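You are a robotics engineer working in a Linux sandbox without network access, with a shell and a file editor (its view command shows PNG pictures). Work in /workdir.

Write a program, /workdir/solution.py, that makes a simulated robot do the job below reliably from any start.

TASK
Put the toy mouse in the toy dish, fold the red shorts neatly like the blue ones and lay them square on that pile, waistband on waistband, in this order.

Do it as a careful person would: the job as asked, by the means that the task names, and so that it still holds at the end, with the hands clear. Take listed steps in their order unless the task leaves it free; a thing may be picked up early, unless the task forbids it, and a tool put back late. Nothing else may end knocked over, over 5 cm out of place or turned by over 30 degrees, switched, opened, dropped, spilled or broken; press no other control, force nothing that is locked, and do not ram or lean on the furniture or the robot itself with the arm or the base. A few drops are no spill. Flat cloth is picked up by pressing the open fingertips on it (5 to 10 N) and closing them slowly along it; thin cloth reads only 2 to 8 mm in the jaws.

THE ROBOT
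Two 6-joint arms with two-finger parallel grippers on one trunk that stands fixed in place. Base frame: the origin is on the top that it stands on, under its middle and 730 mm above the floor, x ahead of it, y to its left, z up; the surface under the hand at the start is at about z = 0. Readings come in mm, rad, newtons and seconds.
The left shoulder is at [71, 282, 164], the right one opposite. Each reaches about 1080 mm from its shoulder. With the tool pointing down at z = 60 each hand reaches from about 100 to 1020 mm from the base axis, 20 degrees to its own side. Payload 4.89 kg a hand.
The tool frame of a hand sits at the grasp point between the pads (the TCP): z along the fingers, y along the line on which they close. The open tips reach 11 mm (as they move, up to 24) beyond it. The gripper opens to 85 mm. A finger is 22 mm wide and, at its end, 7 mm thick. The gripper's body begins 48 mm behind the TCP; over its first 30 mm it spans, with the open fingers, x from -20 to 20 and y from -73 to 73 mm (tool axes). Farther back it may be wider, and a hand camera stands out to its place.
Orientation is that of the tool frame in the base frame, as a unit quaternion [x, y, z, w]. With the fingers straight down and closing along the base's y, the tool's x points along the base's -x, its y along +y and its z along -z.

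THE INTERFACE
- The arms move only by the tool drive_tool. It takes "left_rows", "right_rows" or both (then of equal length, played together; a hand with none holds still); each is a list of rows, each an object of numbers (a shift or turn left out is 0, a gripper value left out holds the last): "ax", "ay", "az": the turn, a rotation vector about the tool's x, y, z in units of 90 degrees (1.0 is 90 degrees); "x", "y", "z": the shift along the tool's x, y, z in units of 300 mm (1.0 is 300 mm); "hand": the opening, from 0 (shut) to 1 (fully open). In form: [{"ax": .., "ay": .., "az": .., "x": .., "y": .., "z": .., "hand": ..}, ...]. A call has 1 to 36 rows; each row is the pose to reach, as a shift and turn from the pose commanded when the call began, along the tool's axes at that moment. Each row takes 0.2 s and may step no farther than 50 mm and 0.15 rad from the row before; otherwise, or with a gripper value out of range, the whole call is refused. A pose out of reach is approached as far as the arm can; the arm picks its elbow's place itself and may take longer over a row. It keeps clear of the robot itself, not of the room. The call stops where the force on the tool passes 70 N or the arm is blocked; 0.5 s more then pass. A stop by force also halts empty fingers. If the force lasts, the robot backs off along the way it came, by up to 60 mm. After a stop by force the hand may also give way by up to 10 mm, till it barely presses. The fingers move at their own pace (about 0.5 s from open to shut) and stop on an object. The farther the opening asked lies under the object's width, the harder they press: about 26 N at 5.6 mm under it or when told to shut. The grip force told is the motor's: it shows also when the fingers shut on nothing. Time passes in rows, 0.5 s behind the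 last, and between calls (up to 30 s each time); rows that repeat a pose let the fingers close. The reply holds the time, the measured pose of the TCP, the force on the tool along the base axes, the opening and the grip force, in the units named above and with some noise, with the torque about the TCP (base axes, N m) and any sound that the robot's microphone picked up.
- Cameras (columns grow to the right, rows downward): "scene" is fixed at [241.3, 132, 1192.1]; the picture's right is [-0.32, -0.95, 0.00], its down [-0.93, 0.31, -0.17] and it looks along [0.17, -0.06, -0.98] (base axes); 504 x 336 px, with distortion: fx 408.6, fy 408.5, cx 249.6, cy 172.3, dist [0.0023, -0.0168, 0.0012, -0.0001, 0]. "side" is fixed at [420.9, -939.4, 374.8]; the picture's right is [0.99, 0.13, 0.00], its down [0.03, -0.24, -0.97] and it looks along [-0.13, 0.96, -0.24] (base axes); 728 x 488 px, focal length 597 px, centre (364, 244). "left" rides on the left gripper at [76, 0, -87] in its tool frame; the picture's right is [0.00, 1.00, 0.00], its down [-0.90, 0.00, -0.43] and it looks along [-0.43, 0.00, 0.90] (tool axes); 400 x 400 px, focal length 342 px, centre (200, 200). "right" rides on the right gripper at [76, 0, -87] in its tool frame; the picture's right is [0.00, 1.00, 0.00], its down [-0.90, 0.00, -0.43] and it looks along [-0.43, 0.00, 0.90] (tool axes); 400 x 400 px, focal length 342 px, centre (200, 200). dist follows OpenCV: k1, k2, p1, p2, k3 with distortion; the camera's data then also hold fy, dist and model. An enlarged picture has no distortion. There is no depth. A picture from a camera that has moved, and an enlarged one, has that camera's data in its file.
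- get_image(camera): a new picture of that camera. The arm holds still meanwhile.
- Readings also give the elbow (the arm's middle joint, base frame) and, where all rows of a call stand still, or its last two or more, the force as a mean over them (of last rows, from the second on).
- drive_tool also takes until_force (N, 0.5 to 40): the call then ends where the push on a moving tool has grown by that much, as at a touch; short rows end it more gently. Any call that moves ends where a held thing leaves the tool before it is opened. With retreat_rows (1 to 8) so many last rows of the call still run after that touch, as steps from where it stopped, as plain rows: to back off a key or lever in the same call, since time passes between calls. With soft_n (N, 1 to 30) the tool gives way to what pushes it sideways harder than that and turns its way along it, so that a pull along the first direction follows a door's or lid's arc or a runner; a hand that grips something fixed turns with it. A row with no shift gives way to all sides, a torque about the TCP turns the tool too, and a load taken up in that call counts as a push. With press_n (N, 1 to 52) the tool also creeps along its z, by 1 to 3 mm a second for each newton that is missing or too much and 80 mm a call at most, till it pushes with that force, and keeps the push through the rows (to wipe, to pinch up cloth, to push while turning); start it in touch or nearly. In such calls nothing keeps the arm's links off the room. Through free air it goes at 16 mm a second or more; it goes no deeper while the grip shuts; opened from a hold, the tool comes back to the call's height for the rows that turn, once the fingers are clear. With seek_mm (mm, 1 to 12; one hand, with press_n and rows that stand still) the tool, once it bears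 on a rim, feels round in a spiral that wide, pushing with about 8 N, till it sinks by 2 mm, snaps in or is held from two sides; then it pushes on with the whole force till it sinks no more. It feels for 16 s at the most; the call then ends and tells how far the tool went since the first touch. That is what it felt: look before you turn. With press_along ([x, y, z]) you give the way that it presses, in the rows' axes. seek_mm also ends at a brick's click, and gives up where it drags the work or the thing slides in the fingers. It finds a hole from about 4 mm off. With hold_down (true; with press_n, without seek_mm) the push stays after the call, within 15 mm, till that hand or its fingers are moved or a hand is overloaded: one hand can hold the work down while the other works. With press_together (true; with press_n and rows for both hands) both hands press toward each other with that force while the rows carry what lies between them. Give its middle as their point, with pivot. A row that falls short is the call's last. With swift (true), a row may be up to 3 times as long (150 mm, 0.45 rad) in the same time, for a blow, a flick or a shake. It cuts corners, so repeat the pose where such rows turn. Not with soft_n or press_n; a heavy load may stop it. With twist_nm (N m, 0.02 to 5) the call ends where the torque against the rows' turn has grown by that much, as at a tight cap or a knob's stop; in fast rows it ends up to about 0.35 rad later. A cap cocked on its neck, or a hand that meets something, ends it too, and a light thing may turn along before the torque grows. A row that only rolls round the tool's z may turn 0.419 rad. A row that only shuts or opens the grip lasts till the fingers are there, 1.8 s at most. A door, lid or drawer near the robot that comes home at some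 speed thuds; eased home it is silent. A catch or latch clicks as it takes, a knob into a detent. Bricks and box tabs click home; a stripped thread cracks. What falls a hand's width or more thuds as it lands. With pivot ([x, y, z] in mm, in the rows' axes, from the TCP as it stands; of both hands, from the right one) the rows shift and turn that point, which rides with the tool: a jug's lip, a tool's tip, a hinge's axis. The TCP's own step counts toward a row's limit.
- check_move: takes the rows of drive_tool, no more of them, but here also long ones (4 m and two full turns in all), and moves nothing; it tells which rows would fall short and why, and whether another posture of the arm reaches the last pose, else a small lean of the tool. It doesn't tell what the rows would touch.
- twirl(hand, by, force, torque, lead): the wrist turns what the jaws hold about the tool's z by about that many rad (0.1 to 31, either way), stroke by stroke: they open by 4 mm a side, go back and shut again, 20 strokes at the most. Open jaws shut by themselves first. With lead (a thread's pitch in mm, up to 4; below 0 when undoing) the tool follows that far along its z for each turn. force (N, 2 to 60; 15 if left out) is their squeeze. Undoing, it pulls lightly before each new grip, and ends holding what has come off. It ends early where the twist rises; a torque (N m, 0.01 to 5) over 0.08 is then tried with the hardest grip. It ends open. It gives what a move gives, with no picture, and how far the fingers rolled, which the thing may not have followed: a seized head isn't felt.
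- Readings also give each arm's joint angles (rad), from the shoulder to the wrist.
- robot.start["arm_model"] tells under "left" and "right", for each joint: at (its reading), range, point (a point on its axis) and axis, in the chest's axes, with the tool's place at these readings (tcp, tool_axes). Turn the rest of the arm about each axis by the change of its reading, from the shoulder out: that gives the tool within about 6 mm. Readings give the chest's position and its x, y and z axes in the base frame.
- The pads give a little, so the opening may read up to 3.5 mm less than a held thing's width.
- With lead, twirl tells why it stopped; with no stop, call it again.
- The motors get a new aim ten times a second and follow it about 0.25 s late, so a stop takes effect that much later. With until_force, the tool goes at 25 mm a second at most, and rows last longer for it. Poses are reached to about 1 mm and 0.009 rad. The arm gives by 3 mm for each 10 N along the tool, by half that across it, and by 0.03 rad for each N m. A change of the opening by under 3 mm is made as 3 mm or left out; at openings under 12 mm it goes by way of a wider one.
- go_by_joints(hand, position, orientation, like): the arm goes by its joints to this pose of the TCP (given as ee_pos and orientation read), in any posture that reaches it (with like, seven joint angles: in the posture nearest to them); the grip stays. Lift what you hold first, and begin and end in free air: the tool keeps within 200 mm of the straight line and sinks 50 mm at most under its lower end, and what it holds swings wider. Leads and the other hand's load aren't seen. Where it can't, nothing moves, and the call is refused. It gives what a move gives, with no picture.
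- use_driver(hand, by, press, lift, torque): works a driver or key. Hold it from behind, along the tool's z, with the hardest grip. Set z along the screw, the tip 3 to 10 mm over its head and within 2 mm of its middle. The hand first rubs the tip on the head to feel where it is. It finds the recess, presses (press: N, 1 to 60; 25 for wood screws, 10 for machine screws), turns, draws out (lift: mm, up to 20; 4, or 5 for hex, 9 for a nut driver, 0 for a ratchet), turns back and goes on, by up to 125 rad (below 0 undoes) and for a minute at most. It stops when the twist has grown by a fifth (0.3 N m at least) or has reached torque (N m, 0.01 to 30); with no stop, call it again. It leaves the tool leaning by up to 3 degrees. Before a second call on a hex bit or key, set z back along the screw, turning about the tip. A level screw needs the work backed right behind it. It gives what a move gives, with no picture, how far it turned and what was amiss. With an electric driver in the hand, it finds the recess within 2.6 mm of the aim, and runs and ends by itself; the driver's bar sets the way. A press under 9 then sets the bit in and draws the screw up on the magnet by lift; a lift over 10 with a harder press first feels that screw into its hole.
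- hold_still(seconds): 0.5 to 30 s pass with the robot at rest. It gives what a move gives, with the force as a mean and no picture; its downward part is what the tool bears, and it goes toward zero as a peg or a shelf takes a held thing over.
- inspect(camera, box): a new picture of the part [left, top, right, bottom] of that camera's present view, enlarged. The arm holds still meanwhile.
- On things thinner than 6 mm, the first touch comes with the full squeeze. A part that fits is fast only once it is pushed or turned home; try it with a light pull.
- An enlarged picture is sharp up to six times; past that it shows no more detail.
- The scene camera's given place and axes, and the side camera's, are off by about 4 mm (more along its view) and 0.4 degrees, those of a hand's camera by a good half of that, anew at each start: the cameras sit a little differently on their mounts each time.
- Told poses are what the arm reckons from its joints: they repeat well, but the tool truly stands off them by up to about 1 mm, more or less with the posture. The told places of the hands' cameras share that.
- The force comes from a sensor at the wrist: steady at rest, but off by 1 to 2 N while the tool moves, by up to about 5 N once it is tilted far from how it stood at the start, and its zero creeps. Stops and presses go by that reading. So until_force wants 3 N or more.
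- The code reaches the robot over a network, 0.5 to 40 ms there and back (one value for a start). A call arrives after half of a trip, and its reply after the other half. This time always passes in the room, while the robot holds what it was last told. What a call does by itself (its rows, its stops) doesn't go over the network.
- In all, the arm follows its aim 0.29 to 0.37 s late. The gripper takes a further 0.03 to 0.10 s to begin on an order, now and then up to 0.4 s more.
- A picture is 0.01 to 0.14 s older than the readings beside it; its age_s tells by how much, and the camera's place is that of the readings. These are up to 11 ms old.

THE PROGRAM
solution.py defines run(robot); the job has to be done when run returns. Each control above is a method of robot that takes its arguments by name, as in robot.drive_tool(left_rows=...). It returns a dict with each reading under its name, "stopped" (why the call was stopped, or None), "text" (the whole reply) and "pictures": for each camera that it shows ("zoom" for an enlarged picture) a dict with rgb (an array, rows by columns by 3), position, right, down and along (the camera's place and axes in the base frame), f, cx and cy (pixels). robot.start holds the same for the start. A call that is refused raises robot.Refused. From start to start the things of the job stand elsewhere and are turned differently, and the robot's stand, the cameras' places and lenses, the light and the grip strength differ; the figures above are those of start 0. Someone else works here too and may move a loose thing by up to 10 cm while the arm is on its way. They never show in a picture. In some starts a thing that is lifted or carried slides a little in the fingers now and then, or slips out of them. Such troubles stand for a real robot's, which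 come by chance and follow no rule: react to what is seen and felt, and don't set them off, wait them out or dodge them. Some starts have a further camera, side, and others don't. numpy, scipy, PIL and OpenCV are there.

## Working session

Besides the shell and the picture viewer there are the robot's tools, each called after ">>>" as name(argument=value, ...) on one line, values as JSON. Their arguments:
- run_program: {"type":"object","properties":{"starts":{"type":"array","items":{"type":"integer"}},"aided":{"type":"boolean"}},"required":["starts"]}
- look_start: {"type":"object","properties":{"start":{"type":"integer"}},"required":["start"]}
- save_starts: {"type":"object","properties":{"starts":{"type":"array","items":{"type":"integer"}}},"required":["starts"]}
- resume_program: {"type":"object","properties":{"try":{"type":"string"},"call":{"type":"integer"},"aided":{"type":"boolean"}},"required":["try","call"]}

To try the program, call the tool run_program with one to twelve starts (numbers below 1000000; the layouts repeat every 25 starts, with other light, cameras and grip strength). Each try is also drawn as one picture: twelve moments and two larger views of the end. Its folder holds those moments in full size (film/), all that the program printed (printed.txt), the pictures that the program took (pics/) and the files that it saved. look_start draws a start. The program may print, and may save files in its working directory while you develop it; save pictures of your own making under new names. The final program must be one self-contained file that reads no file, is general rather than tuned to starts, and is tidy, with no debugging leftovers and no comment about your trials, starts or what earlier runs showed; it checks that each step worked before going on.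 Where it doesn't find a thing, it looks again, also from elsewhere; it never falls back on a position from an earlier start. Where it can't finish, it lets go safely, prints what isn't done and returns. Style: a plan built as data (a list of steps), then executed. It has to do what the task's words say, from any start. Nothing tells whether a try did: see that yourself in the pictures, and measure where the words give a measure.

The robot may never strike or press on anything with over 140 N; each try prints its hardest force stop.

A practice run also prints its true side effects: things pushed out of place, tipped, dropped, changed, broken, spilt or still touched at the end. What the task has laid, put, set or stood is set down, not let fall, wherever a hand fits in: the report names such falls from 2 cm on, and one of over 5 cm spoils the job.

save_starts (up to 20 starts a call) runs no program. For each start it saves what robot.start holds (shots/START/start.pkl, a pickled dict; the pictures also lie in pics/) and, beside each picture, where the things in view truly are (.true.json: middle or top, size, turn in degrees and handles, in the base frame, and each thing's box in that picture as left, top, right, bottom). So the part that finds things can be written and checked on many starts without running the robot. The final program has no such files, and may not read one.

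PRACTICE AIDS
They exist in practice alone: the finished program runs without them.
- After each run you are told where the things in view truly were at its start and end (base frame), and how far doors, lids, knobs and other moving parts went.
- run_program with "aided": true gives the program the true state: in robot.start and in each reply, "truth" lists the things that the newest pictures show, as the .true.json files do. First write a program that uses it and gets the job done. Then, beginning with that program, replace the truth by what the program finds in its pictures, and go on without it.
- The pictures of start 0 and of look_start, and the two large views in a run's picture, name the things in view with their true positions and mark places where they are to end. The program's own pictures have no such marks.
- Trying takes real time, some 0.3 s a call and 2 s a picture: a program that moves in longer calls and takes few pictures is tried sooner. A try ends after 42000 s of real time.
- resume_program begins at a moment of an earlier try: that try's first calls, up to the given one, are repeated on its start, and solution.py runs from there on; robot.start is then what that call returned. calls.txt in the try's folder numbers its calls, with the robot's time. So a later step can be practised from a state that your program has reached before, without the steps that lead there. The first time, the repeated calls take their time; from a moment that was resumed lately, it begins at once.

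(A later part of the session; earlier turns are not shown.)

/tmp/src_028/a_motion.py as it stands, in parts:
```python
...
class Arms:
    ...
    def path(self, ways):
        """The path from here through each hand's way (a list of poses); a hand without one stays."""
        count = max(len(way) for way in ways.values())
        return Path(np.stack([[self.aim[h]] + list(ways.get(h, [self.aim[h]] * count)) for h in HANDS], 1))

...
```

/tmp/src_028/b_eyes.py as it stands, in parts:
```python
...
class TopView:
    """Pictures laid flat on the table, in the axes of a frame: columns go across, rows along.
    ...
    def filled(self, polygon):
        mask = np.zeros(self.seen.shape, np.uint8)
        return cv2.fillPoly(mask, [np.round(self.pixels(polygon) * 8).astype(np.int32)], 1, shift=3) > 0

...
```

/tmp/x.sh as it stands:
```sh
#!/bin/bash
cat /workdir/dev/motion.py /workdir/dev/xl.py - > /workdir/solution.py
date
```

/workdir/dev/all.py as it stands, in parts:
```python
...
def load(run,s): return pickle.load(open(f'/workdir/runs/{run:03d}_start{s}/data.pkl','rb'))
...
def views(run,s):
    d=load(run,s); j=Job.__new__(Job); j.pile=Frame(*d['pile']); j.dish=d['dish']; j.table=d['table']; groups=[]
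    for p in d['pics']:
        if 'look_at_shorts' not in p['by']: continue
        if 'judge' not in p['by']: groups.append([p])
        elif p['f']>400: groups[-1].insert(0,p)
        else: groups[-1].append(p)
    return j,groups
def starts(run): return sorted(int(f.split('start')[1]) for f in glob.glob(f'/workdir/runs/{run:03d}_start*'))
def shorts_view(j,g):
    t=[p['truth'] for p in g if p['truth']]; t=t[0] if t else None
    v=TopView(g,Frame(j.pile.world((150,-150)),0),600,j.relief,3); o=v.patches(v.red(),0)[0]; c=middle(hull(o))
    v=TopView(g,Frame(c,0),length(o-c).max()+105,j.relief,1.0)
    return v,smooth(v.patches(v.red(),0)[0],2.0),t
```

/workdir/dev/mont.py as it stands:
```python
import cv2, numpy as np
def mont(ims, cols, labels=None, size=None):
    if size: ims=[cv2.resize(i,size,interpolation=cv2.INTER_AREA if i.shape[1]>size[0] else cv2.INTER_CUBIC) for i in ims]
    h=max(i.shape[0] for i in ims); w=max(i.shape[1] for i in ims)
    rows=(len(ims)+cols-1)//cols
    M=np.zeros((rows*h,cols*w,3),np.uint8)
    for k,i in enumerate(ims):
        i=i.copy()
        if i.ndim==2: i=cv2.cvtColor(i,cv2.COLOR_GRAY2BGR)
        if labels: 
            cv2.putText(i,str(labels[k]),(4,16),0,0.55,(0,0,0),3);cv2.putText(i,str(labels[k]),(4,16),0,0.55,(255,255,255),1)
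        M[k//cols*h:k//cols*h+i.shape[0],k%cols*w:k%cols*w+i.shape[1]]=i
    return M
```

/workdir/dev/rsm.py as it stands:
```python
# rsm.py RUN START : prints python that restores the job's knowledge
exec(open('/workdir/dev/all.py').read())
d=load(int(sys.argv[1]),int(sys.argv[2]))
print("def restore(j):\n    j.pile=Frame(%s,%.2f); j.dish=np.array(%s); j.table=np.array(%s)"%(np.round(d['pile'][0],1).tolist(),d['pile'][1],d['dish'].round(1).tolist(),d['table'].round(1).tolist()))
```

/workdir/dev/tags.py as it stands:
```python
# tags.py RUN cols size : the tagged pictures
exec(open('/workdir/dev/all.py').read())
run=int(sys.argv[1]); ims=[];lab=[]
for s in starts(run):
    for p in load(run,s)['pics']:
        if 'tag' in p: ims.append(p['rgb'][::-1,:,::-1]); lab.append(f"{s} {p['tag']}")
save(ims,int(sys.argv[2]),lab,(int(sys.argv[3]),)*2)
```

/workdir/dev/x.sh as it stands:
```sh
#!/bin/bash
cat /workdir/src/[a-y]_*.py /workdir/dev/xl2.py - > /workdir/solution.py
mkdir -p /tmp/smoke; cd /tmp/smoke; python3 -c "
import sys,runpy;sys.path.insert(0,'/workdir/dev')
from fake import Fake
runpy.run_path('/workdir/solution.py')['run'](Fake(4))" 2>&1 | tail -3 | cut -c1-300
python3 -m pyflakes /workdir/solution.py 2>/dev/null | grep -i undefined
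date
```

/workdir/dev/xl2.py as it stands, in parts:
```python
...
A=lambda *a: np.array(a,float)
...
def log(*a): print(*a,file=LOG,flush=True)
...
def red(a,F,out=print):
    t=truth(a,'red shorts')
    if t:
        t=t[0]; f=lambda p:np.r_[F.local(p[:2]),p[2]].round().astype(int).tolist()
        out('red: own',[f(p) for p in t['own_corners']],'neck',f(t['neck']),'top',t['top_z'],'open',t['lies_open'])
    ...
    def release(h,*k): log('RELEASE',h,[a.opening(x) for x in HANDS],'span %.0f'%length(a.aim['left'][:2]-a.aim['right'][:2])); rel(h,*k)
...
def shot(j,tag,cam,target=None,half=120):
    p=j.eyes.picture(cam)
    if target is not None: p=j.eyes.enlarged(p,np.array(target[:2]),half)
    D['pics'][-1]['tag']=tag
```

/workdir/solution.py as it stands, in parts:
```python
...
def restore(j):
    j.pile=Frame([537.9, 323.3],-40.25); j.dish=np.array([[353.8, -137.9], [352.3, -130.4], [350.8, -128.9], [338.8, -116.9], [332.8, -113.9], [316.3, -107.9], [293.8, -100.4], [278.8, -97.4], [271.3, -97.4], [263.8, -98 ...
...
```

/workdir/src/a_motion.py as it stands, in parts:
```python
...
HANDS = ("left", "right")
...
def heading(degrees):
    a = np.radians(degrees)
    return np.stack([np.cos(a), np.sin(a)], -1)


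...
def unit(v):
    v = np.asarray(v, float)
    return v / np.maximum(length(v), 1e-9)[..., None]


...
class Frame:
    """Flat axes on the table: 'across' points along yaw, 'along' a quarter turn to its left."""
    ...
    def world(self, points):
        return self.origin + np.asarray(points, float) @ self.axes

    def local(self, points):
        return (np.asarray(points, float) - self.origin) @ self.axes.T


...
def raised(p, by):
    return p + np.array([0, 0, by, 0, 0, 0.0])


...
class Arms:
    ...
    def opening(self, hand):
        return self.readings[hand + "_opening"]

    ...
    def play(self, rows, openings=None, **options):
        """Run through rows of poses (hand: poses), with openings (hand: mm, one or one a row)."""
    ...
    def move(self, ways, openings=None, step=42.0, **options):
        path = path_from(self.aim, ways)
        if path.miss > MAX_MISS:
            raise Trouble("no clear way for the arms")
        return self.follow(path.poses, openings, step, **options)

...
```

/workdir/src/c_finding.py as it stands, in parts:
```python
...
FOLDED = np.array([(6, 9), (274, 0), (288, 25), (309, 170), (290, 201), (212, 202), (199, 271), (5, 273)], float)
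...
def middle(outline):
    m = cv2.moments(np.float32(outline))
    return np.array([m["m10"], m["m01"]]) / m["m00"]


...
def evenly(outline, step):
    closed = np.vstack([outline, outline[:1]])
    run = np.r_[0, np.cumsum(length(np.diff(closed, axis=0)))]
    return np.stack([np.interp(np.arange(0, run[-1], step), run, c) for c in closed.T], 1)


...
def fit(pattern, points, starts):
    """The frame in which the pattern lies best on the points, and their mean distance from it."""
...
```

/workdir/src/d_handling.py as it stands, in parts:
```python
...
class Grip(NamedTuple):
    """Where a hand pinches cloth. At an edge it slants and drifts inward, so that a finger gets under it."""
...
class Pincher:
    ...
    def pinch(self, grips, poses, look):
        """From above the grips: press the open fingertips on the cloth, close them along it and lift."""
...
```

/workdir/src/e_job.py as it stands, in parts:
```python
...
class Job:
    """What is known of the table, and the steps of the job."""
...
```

>>> resume_program(try="032_start7", call=91)

```text
start 7: the program ran to its end; ended at 231 s after 90 calls; force stops 0; side effects: none; picture: runs/034_start7/film.png
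truly, at the start (base frame, mm): toy mouse middle [779.0, 299.0, 45.0], turned 83.0 degrees; toy dish top [285.0, -175.0, 4.0], turned 74.0 degrees; red shorts middle [364.0, 177.0, 34.0], its own corners (two of the hem, then the upper outer ends) [[382.0, 134.0, 1.0], [481.0, 219.0, 1.0], [419.0, 302.0, 5.0], [284.0, 235.0, 2.0]], the middle of its top edge [412.0, 238.0, 1.0], 18% lying open; folded blue shorts middle [748.0, 327.0, 24.0], turned -41.0 degrees; folded blue shorts middle [745.0, 306.0, 8.0], turned -43.0 degrees; toy dish middle [285.0, -175.0, 15.0], turned 74.0 degrees
truly, at the end (base frame, mm): toy mouse middle [287.0, -172.0, 17.0], turned -106.0 degrees; toy dish top [285.0, -175.0, 4.0], turned 74.0 degrees; red shorts middle [505.0, 135.0, 10.0], its own corners (two of the hem, then the upper outer ends) [[183.0, 135.0, 9.0], [496.0, 399.0, 2.0], [761.0, 88.0, 19.0], [571.0, -99.0, 18.0]], the middle of its top edge [666.0, -17.0, 42.0], 80% lying open; folded blue shorts middle [745.0, 306.0, 8.0], turned -43.0 degrees; folded blue shorts middle [747.0, 333.0, 24.0], turned -42.0 degrees; toy dish middle [285.0, -175.0, 15.0], turned 74.0 degrees
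0 42 8.2 8.2; -90 42 9.2 9.2; 90 42 5.1 5.1; 0 42 7.5 7.5; -45 34 8.5 8.5; 45 34 4.4 4.4; 0 34 8.5 8.5; 0 48 7.5 7.5; 0 42 8.2 8.2; real 520 s
```

```bash
cd /workdir && python3 dev/tags.py 34 5 300
```

```text
(no output)
```

View /workdir/v/a.png

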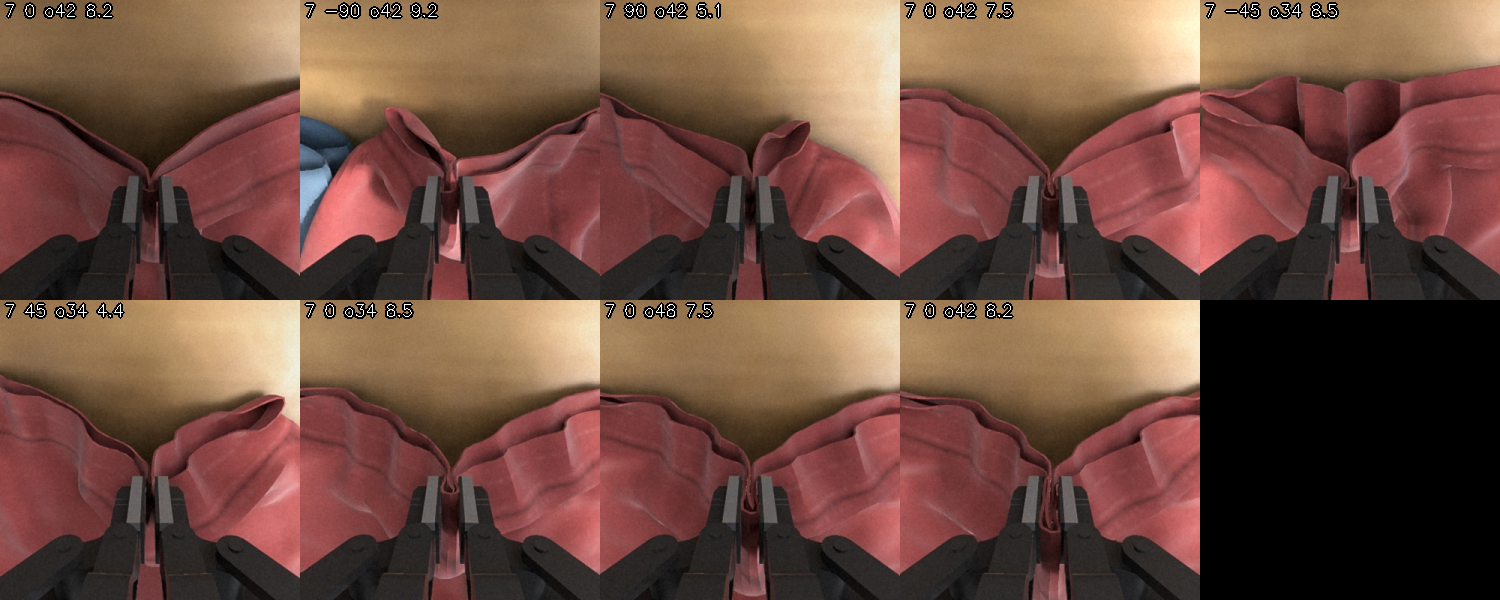

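```bash
cd /workdir && (python3 dev/rsm.py 32 7; cat <<'E'
def body(j,a):
    restore(j); P=j.pincher
    for h in HANDS: a.aim[h][4:]=0
    L,R=a.aim['left'].copy(),a.aim['right'].copy()
    back=np.r_[unit(L[:2]-R[:2]),0,0,0,0]; side=np.r_[heading(R[3]),0,0,0,0]
    for off,o,turn in ((0,54,0),(5,54,0),(-5,54,0),(0,54,15),(0,66,0),(0,54,-15)):
        r=R+off*side+A(0,0,0,turn,0,0)
        a.move({'right':[raised(r,-50)]},{'right':o})
        try: P.pinch({'right':Grip(r[:2],0.,r[3],float(o))},[L,raised(r,-r[2])],lambda h:None)
        except Trouble as t: print(t)
        p=a.aim['right'].copy(); o1=a.opening('right')
        a.move({'right':[raised(p,-12)+25*side,raised(p,-12)-25*side,raised(p,-12)]}); o2=a.opening('right')
        a.play({'right':[raised(p,-21)]*3},press_n=7.0); o3=a.opening('right')
        shot(j,'%d o%d %.1f'%(off,o,o1),'right')
        print(off,o,turn,':',o1,o2,o3,end='; ')
        P.release(['right'])
E
) | dev/x.sh >/dev/null
```

```text
(no output)
```

>>> resume_program(try="032_start7", call=91)

```text
start 7: the program ran to its end; ended at 211 s after 60 calls; force stops 0; side effects: none; picture: runs/035_start7/film.png
truly, at the start (base frame, mm): toy mouse middle [779.0, 299.0, 45.0], turned 83.0 degrees; toy dish top [285.0, -175.0, 4.0], turned 74.0 degrees; red shorts middle [364.0, 177.0, 34.0], its own corners (two of the hem, then the upper outer ends) [[382.0, 134.0, 1.0], [481.0, 219.0, 1.0], [419.0, 302.0, 5.0], [284.0, 235.0, 2.0]], the middle of its top edge [412.0, 238.0, 1.0], 18% lying open; folded blue shorts middle [748.0, 327.0, 24.0], turned -41.0 degrees; folded blue shorts middle [745.0, 306.0, 8.0], turned -43.0 degrees; toy dish middle [285.0, -175.0, 15.0], turned 74.0 degrees
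truly, at the end (base frame, mm): toy mouse middle [287.0, -172.0, 17.0], turned -106.0 degrees; toy dish top [285.0, -175.0, 4.0], turned 74.0 degrees; red shorts middle [523.0, 116.0, 11.0], its own corners (two of the hem, then the upper outer ends) [[216.0, 75.0, 10.0], [526.0, 385.0, 3.0], [731.0, 22.0, 19.0], [631.0, -70.0, 18.0]], the middle of its top edge [665.0, -29.0, 7.0], 68% lying open; folded blue shorts middle [745.0, 306.0, 8.0], turned -43.0 degrees; folded blue shorts middle [747.0, 333.0, 24.0], turned -42.0 degrees; toy dish middle [285.0, -175.0, 15.0], turned 74.0 degrees
0 54 0 : 8.2 8.2 8.2; 5 54 0 : 5.4 5.4 5.4; -5 54 0 : 6.1 6.1 6.1; 0 54 15 : 9.2 9.2 9.2; 0 66 0 : 10.5 10.5 10.5; 0 54 -15 : 10.5 10.5 10.9; real 590 s
```

```bash
cd /workdir && cat > dev/outl.py <<'E'
# outlines of all shorts views of runs, labelled by the step before them, cached
exec(open('/workdir/dev/all.py').read())
def outlines(run):
    f=f'/tmp/outl{run}.pkl'
    if os.path.exists(f): return pickle.load(open(f,'rb'))
    out=[]
    for s in starts(run):
        d=load(run,s); j=Job.__new__(Job); j.pile=Frame(*d['pile']); j.dish=d['dish']; G={}; step='heap'; n=0
        for p in d['pics']:
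            if 'look_at_shorts' not in p['by']:
                for k in ('uncover','spread_by','close_legs','drape','turn_waist','square_up','reopen'):
                    if k in p['by'] and (step!=k or (n,step) in G): step=k; n+=1
                continue
            if 'judge' not in p['by']: G[n,step]=[p]
            elif p['f']>400: G[n,step].insert(0,p)
            else: G[n,step].append(p)
        for (n,step),g in G.items():
            v,o,t=shorts_view(j,g); out.append((run,s,step,j.pile.local(o)))
    pickle.dump(out,open(f,'wb')); return out
E
cat > /tmp/c.py <<'E'
exec(open('/workdir/dev/outl.py').read())
O=outlines(31)+outlines(32)
good={(31,3),(31,8),(31,12),(32,1),(32,5),(32,9),(32,22),(32,20)}
im=np.full((900,1800,3),255,np.uint8)
def pl(o,x0,y0,c,k=1.): cv2.polylines(im,[np.int32(np.c_[x0+k*o[:,0],y0-k*o[:,1]]*8)],True,c,1,cv2.LINE_AA,3)
for run,s,step,o in O:
    g=(run,s) in good; c=(0,150,0) if g else (0,0,255)
    if step=='drape': pl(o,60,330,c,1.4)
    if step=='turn_waist' and g and s!=20:
        pl(o,650,480,c,1.5); print(run,s,o.min(0).round(),o.max(0).round())
    if step in('spread_by','close_legs') and (run,s)!=(31,5):
        P=np.array([(178,0),(250,-266),(262,-455),(35,-460),(8,-269)],float); P=np.vstack([P,P[::-1]*(-1,1)])[::-1]
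        f,gap=fit(P,evenly(o,8),[Frame(Frame(middle(o),y).world(-middle(P)),y) for y in range(0,360,45)])
        pl(f.local(o),1490,50 if step=='spread_by' else 480,(200,0,0),0.85)
pl(FOLDED,650,480,(255,0,0),1.5); pl(FOLDED,60,330,(255,0,0),1.4)
cv2.imwrite('v/a.png',im)
E
python3 /tmp/c.py
```

```text
31 8 [-16. -30.] [305. 259.]
31 12 [-12. -33.] [297. 253.]
32 1 [5. 5.] [332. 296.]
32 5 [-12.  19.] [302. 303.]
32 9 [2. 5.] [329. 285.]
32 22 [2. 1.] [330. 289.]
```

View /workdir/v/a.png

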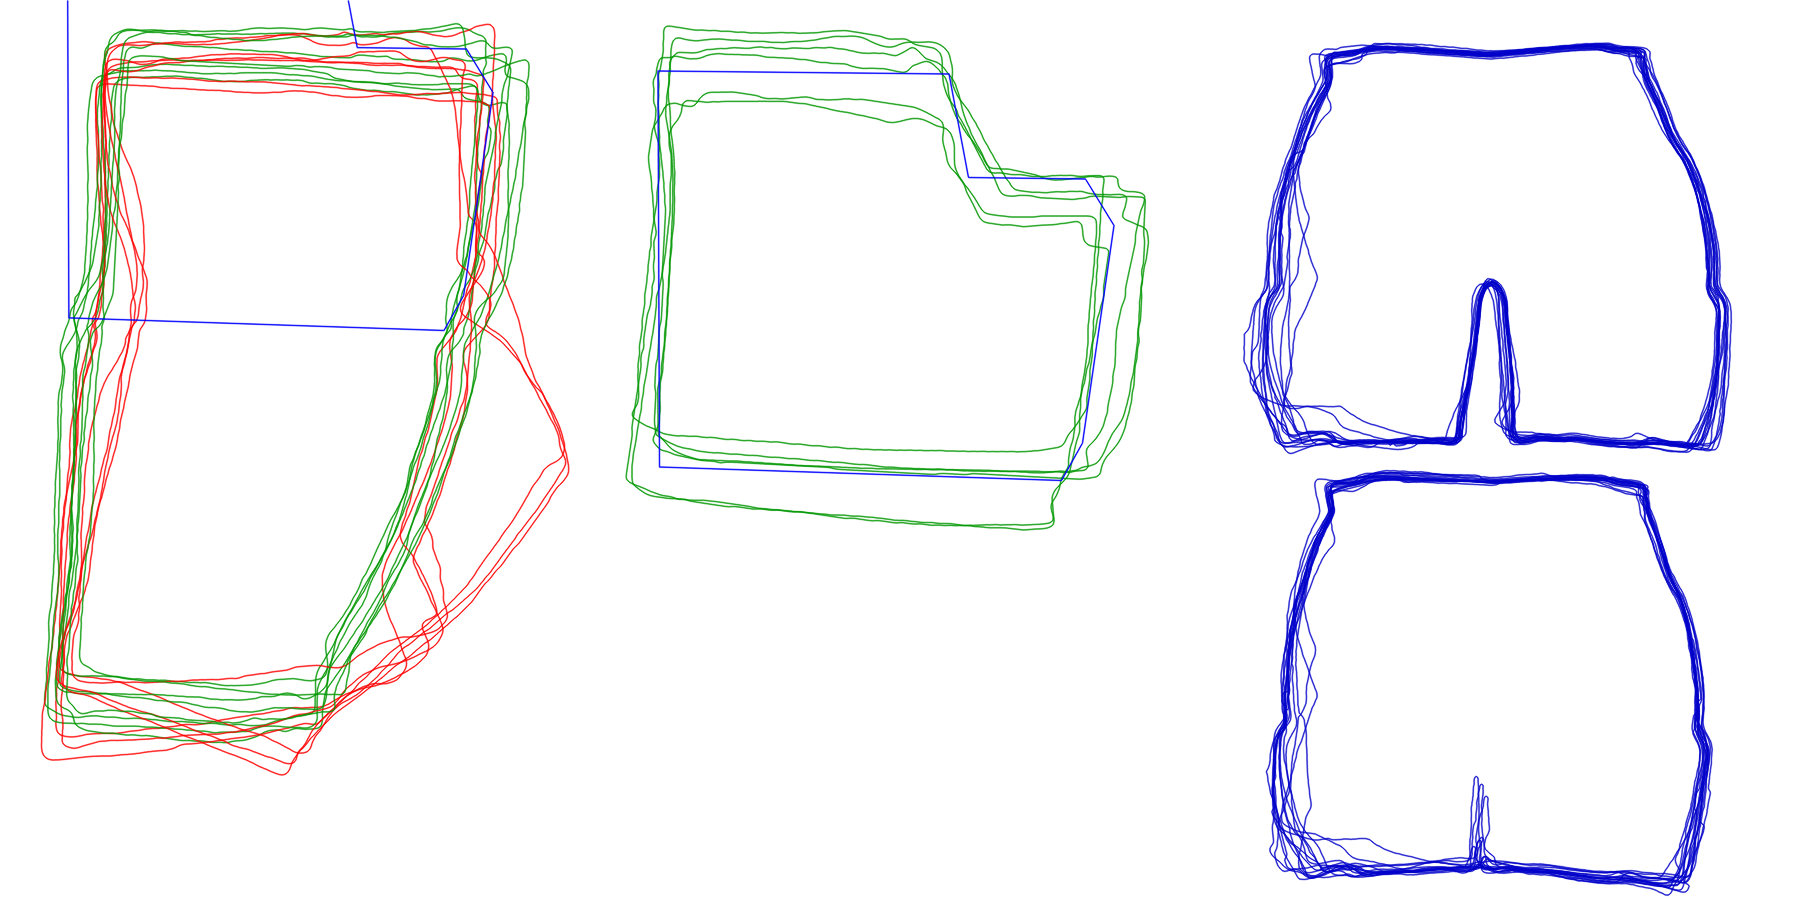

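```bash
cd /workdir && cat > /tmp/c.py <<'E'
exec(open('/workdir/dev/outl.py').read())
O=outlines(31)+outlines(32)+outlines(30)
HALF=np.array([(0,0),(190,0),(238,110),(275,266),(303,450),(35,460),(10,269),(0,250)],float)
H2=np.array([(0,0),(186,0),(236,130),(258,266),(258,462),(32,460),(10,272)],float)
SP=np.vstack([np.c_[15-H2[1:,1],H2[1:,0]],np.c_[15-H2[:0:-1,1],-H2[:0:-1,0]]])
def match(P,o,turns):
    f,gap=fit(P,evenly(o,8),[Frame(Frame(middle(o),y).world(-middle(P)),y) for y in turns])
    d=np.array([cv2.pointPolygonTest(np.float32(P),tuple(map(float,p)),True) for p in f.local(evenly(o,4))])
    return f,gap,-d.min(),d.max()
for st,P,turns in (('drape',HALF,[0]),('turn_waist',FOLDED,[0]),('spread_by',SP,range(0,360,45)),('close_legs',SP,range(0,360,45))):
    print(st)
    for run,s,step,o in O:
        if step==st and (run>30 or st=='spread_by'):
            f,gap,out,ins=match(P,o,turns); print('%d/%d g%.0f o%.0f i%.0f'%(run,s,gap,out,ins),*(['%d,%d,%d'%(*f.origin,f.yaw)] if st=='drape' else []),end=' | ')
    print()
for run in (31,32):
  for s in starts(run):
    j,G=views(run,s)
    if len(G)<6 or (run,s)==(31,5): continue
    v=TopView(G[-1],Frame(j.pile.world((158,139)),j.pile.yaw),220,48.,1.0)
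    sh=cv2.GaussianBlur(np.log(v.value+0.03),(0,0),2.0); g=np.hypot(*np.gradient(sh))
    m=v.filled(j.pile.world([(30,30),(240,30),(160,195),(30,195)]))&v.red()
    print(run,s,'%.3f %.3f %.3f'%(np.percentile(g[m],90),np.percentile(g[m],97),(g[m]>0.02).mean()),end=' | ')
E
python3 /tmp/c.py
```

```text
drape
31/0 g7 o33 i11 7,-269,0 | 31/3 g4 o15 i10 -10,-269,-2 | 31/8 g4 o15 i10 -1,-275,-2 | 31/9 g8 o41 i12 0,-286,0 | 31/12 g4 o11 i10 -5,-273,0 | 31/20 g8 o40 i14 8,-280,-1 | 32/0 g20 o75 i32 50,-270,4 | 32/1 g5 o17 i10 2,-251,-3 | 32/5 g4 o10 i15 6,-245,0 | 32/7 g8 o36 i24 32,-251,2 | 32/9 g5 o17 i9 3,-244,-1 | 32/14 g20 o73 i21 57,-285,5 | 32/16 g19 o77 i21 48,-280,5 | 32/20 g6 o16 i10 20,-245,0 | 32/22 g6 o22 i8 6,-261,-3 | 
turn_waist
31/0 g8 o38 i32 | 31/8 g3 o10 i6 | 31/9 g9 o22 i55 | 31/12 g4 o13 i11 | 31/20 g9 o16 i59 | 32/0 g21 o81 i33 | 32/1 g7 o22 i14 | 32/5 g4 o11 i11 | 32/7 g8 o20 i42 | 32/9 g4 o18 i14 | 32/14 g15 o66 i39 | 32/16 g17 o65 i41 | 32/20 g8 o27 i37 | 32/22 g8 o27 i14 | 
spread_by
31/0 g8 o23 i50 | 31/3 g8 o10 i33 | 31/5 g14 o33 i78 | 31/8 g5 o22 i23 | 31/9 g10 o20 i56 | 31/12 g4 o17 i22 | 31/20 g6 o17 i31 | 32/0 g6 o24 i19 | 32/1 g4 o11 i17 | 32/5 g5 o23 i17 | 32/7 g6 o32 i23 | 32/9 g7 o12 i23 | 32/14 g5 o16 i18 | 32/16 g6 o23 i10 | 32/20 g5 o17 i23 | 32/22 g5 o20 i11 | 30/0 g7 o20 i17 | 30/3 g17 o8 i48 | 30/5 g7 o22 i22 | 30/8 g6 o14 i25 | 30/9 g7 o23 i34 | 30/12 g9 o19 i57 | 30/20 g6 o11 i20 | 
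close_legs
31/0 g12 o29 i42 | 31/3 g13 o29 i45 | 31/5 g31 o64 i122 | 31/8 g9 o30 i33 | 31/9 g14 o31 i71 | 31/12 g9 o30 i37 | 31/20 g11 o29 i48 | 32/0 g6 o30 i28 | 32/1 g9 o30 i30 | 32/5 g8 o30 i24 | 32/7 g9 o29 i36 | 32/9 g12 o30 i56 | 32/14 g6 o30 i33 | 32/16 g7 o31 i20 | 32/20 g9 o27 i41 | 32/22 g8 o30 i22 | 
31 0 0.026 0.048 0.153 | 31 8 0.009 0.016 0.020 | 31 9 0.061 0.102 0.375 | 31 12 0.009 0.015 0.009 | 31 20 0.051 0.094 0.357 | 32 0 0.030 0.057 0.149 | 32 1 0.011 0.015 0.005 | 32 5 0.010 0.013 0.004 | 32 7 0.042 0.073 0.272 | 32 9 0.008 0.011 0.000 | 32 14 0.024 0.053 0.126 | 32 16 0.027 0.055 0.142 | 32 20 0.049 0.090 0.290 | 32 22 0.010 0.013 0.003 | 
```

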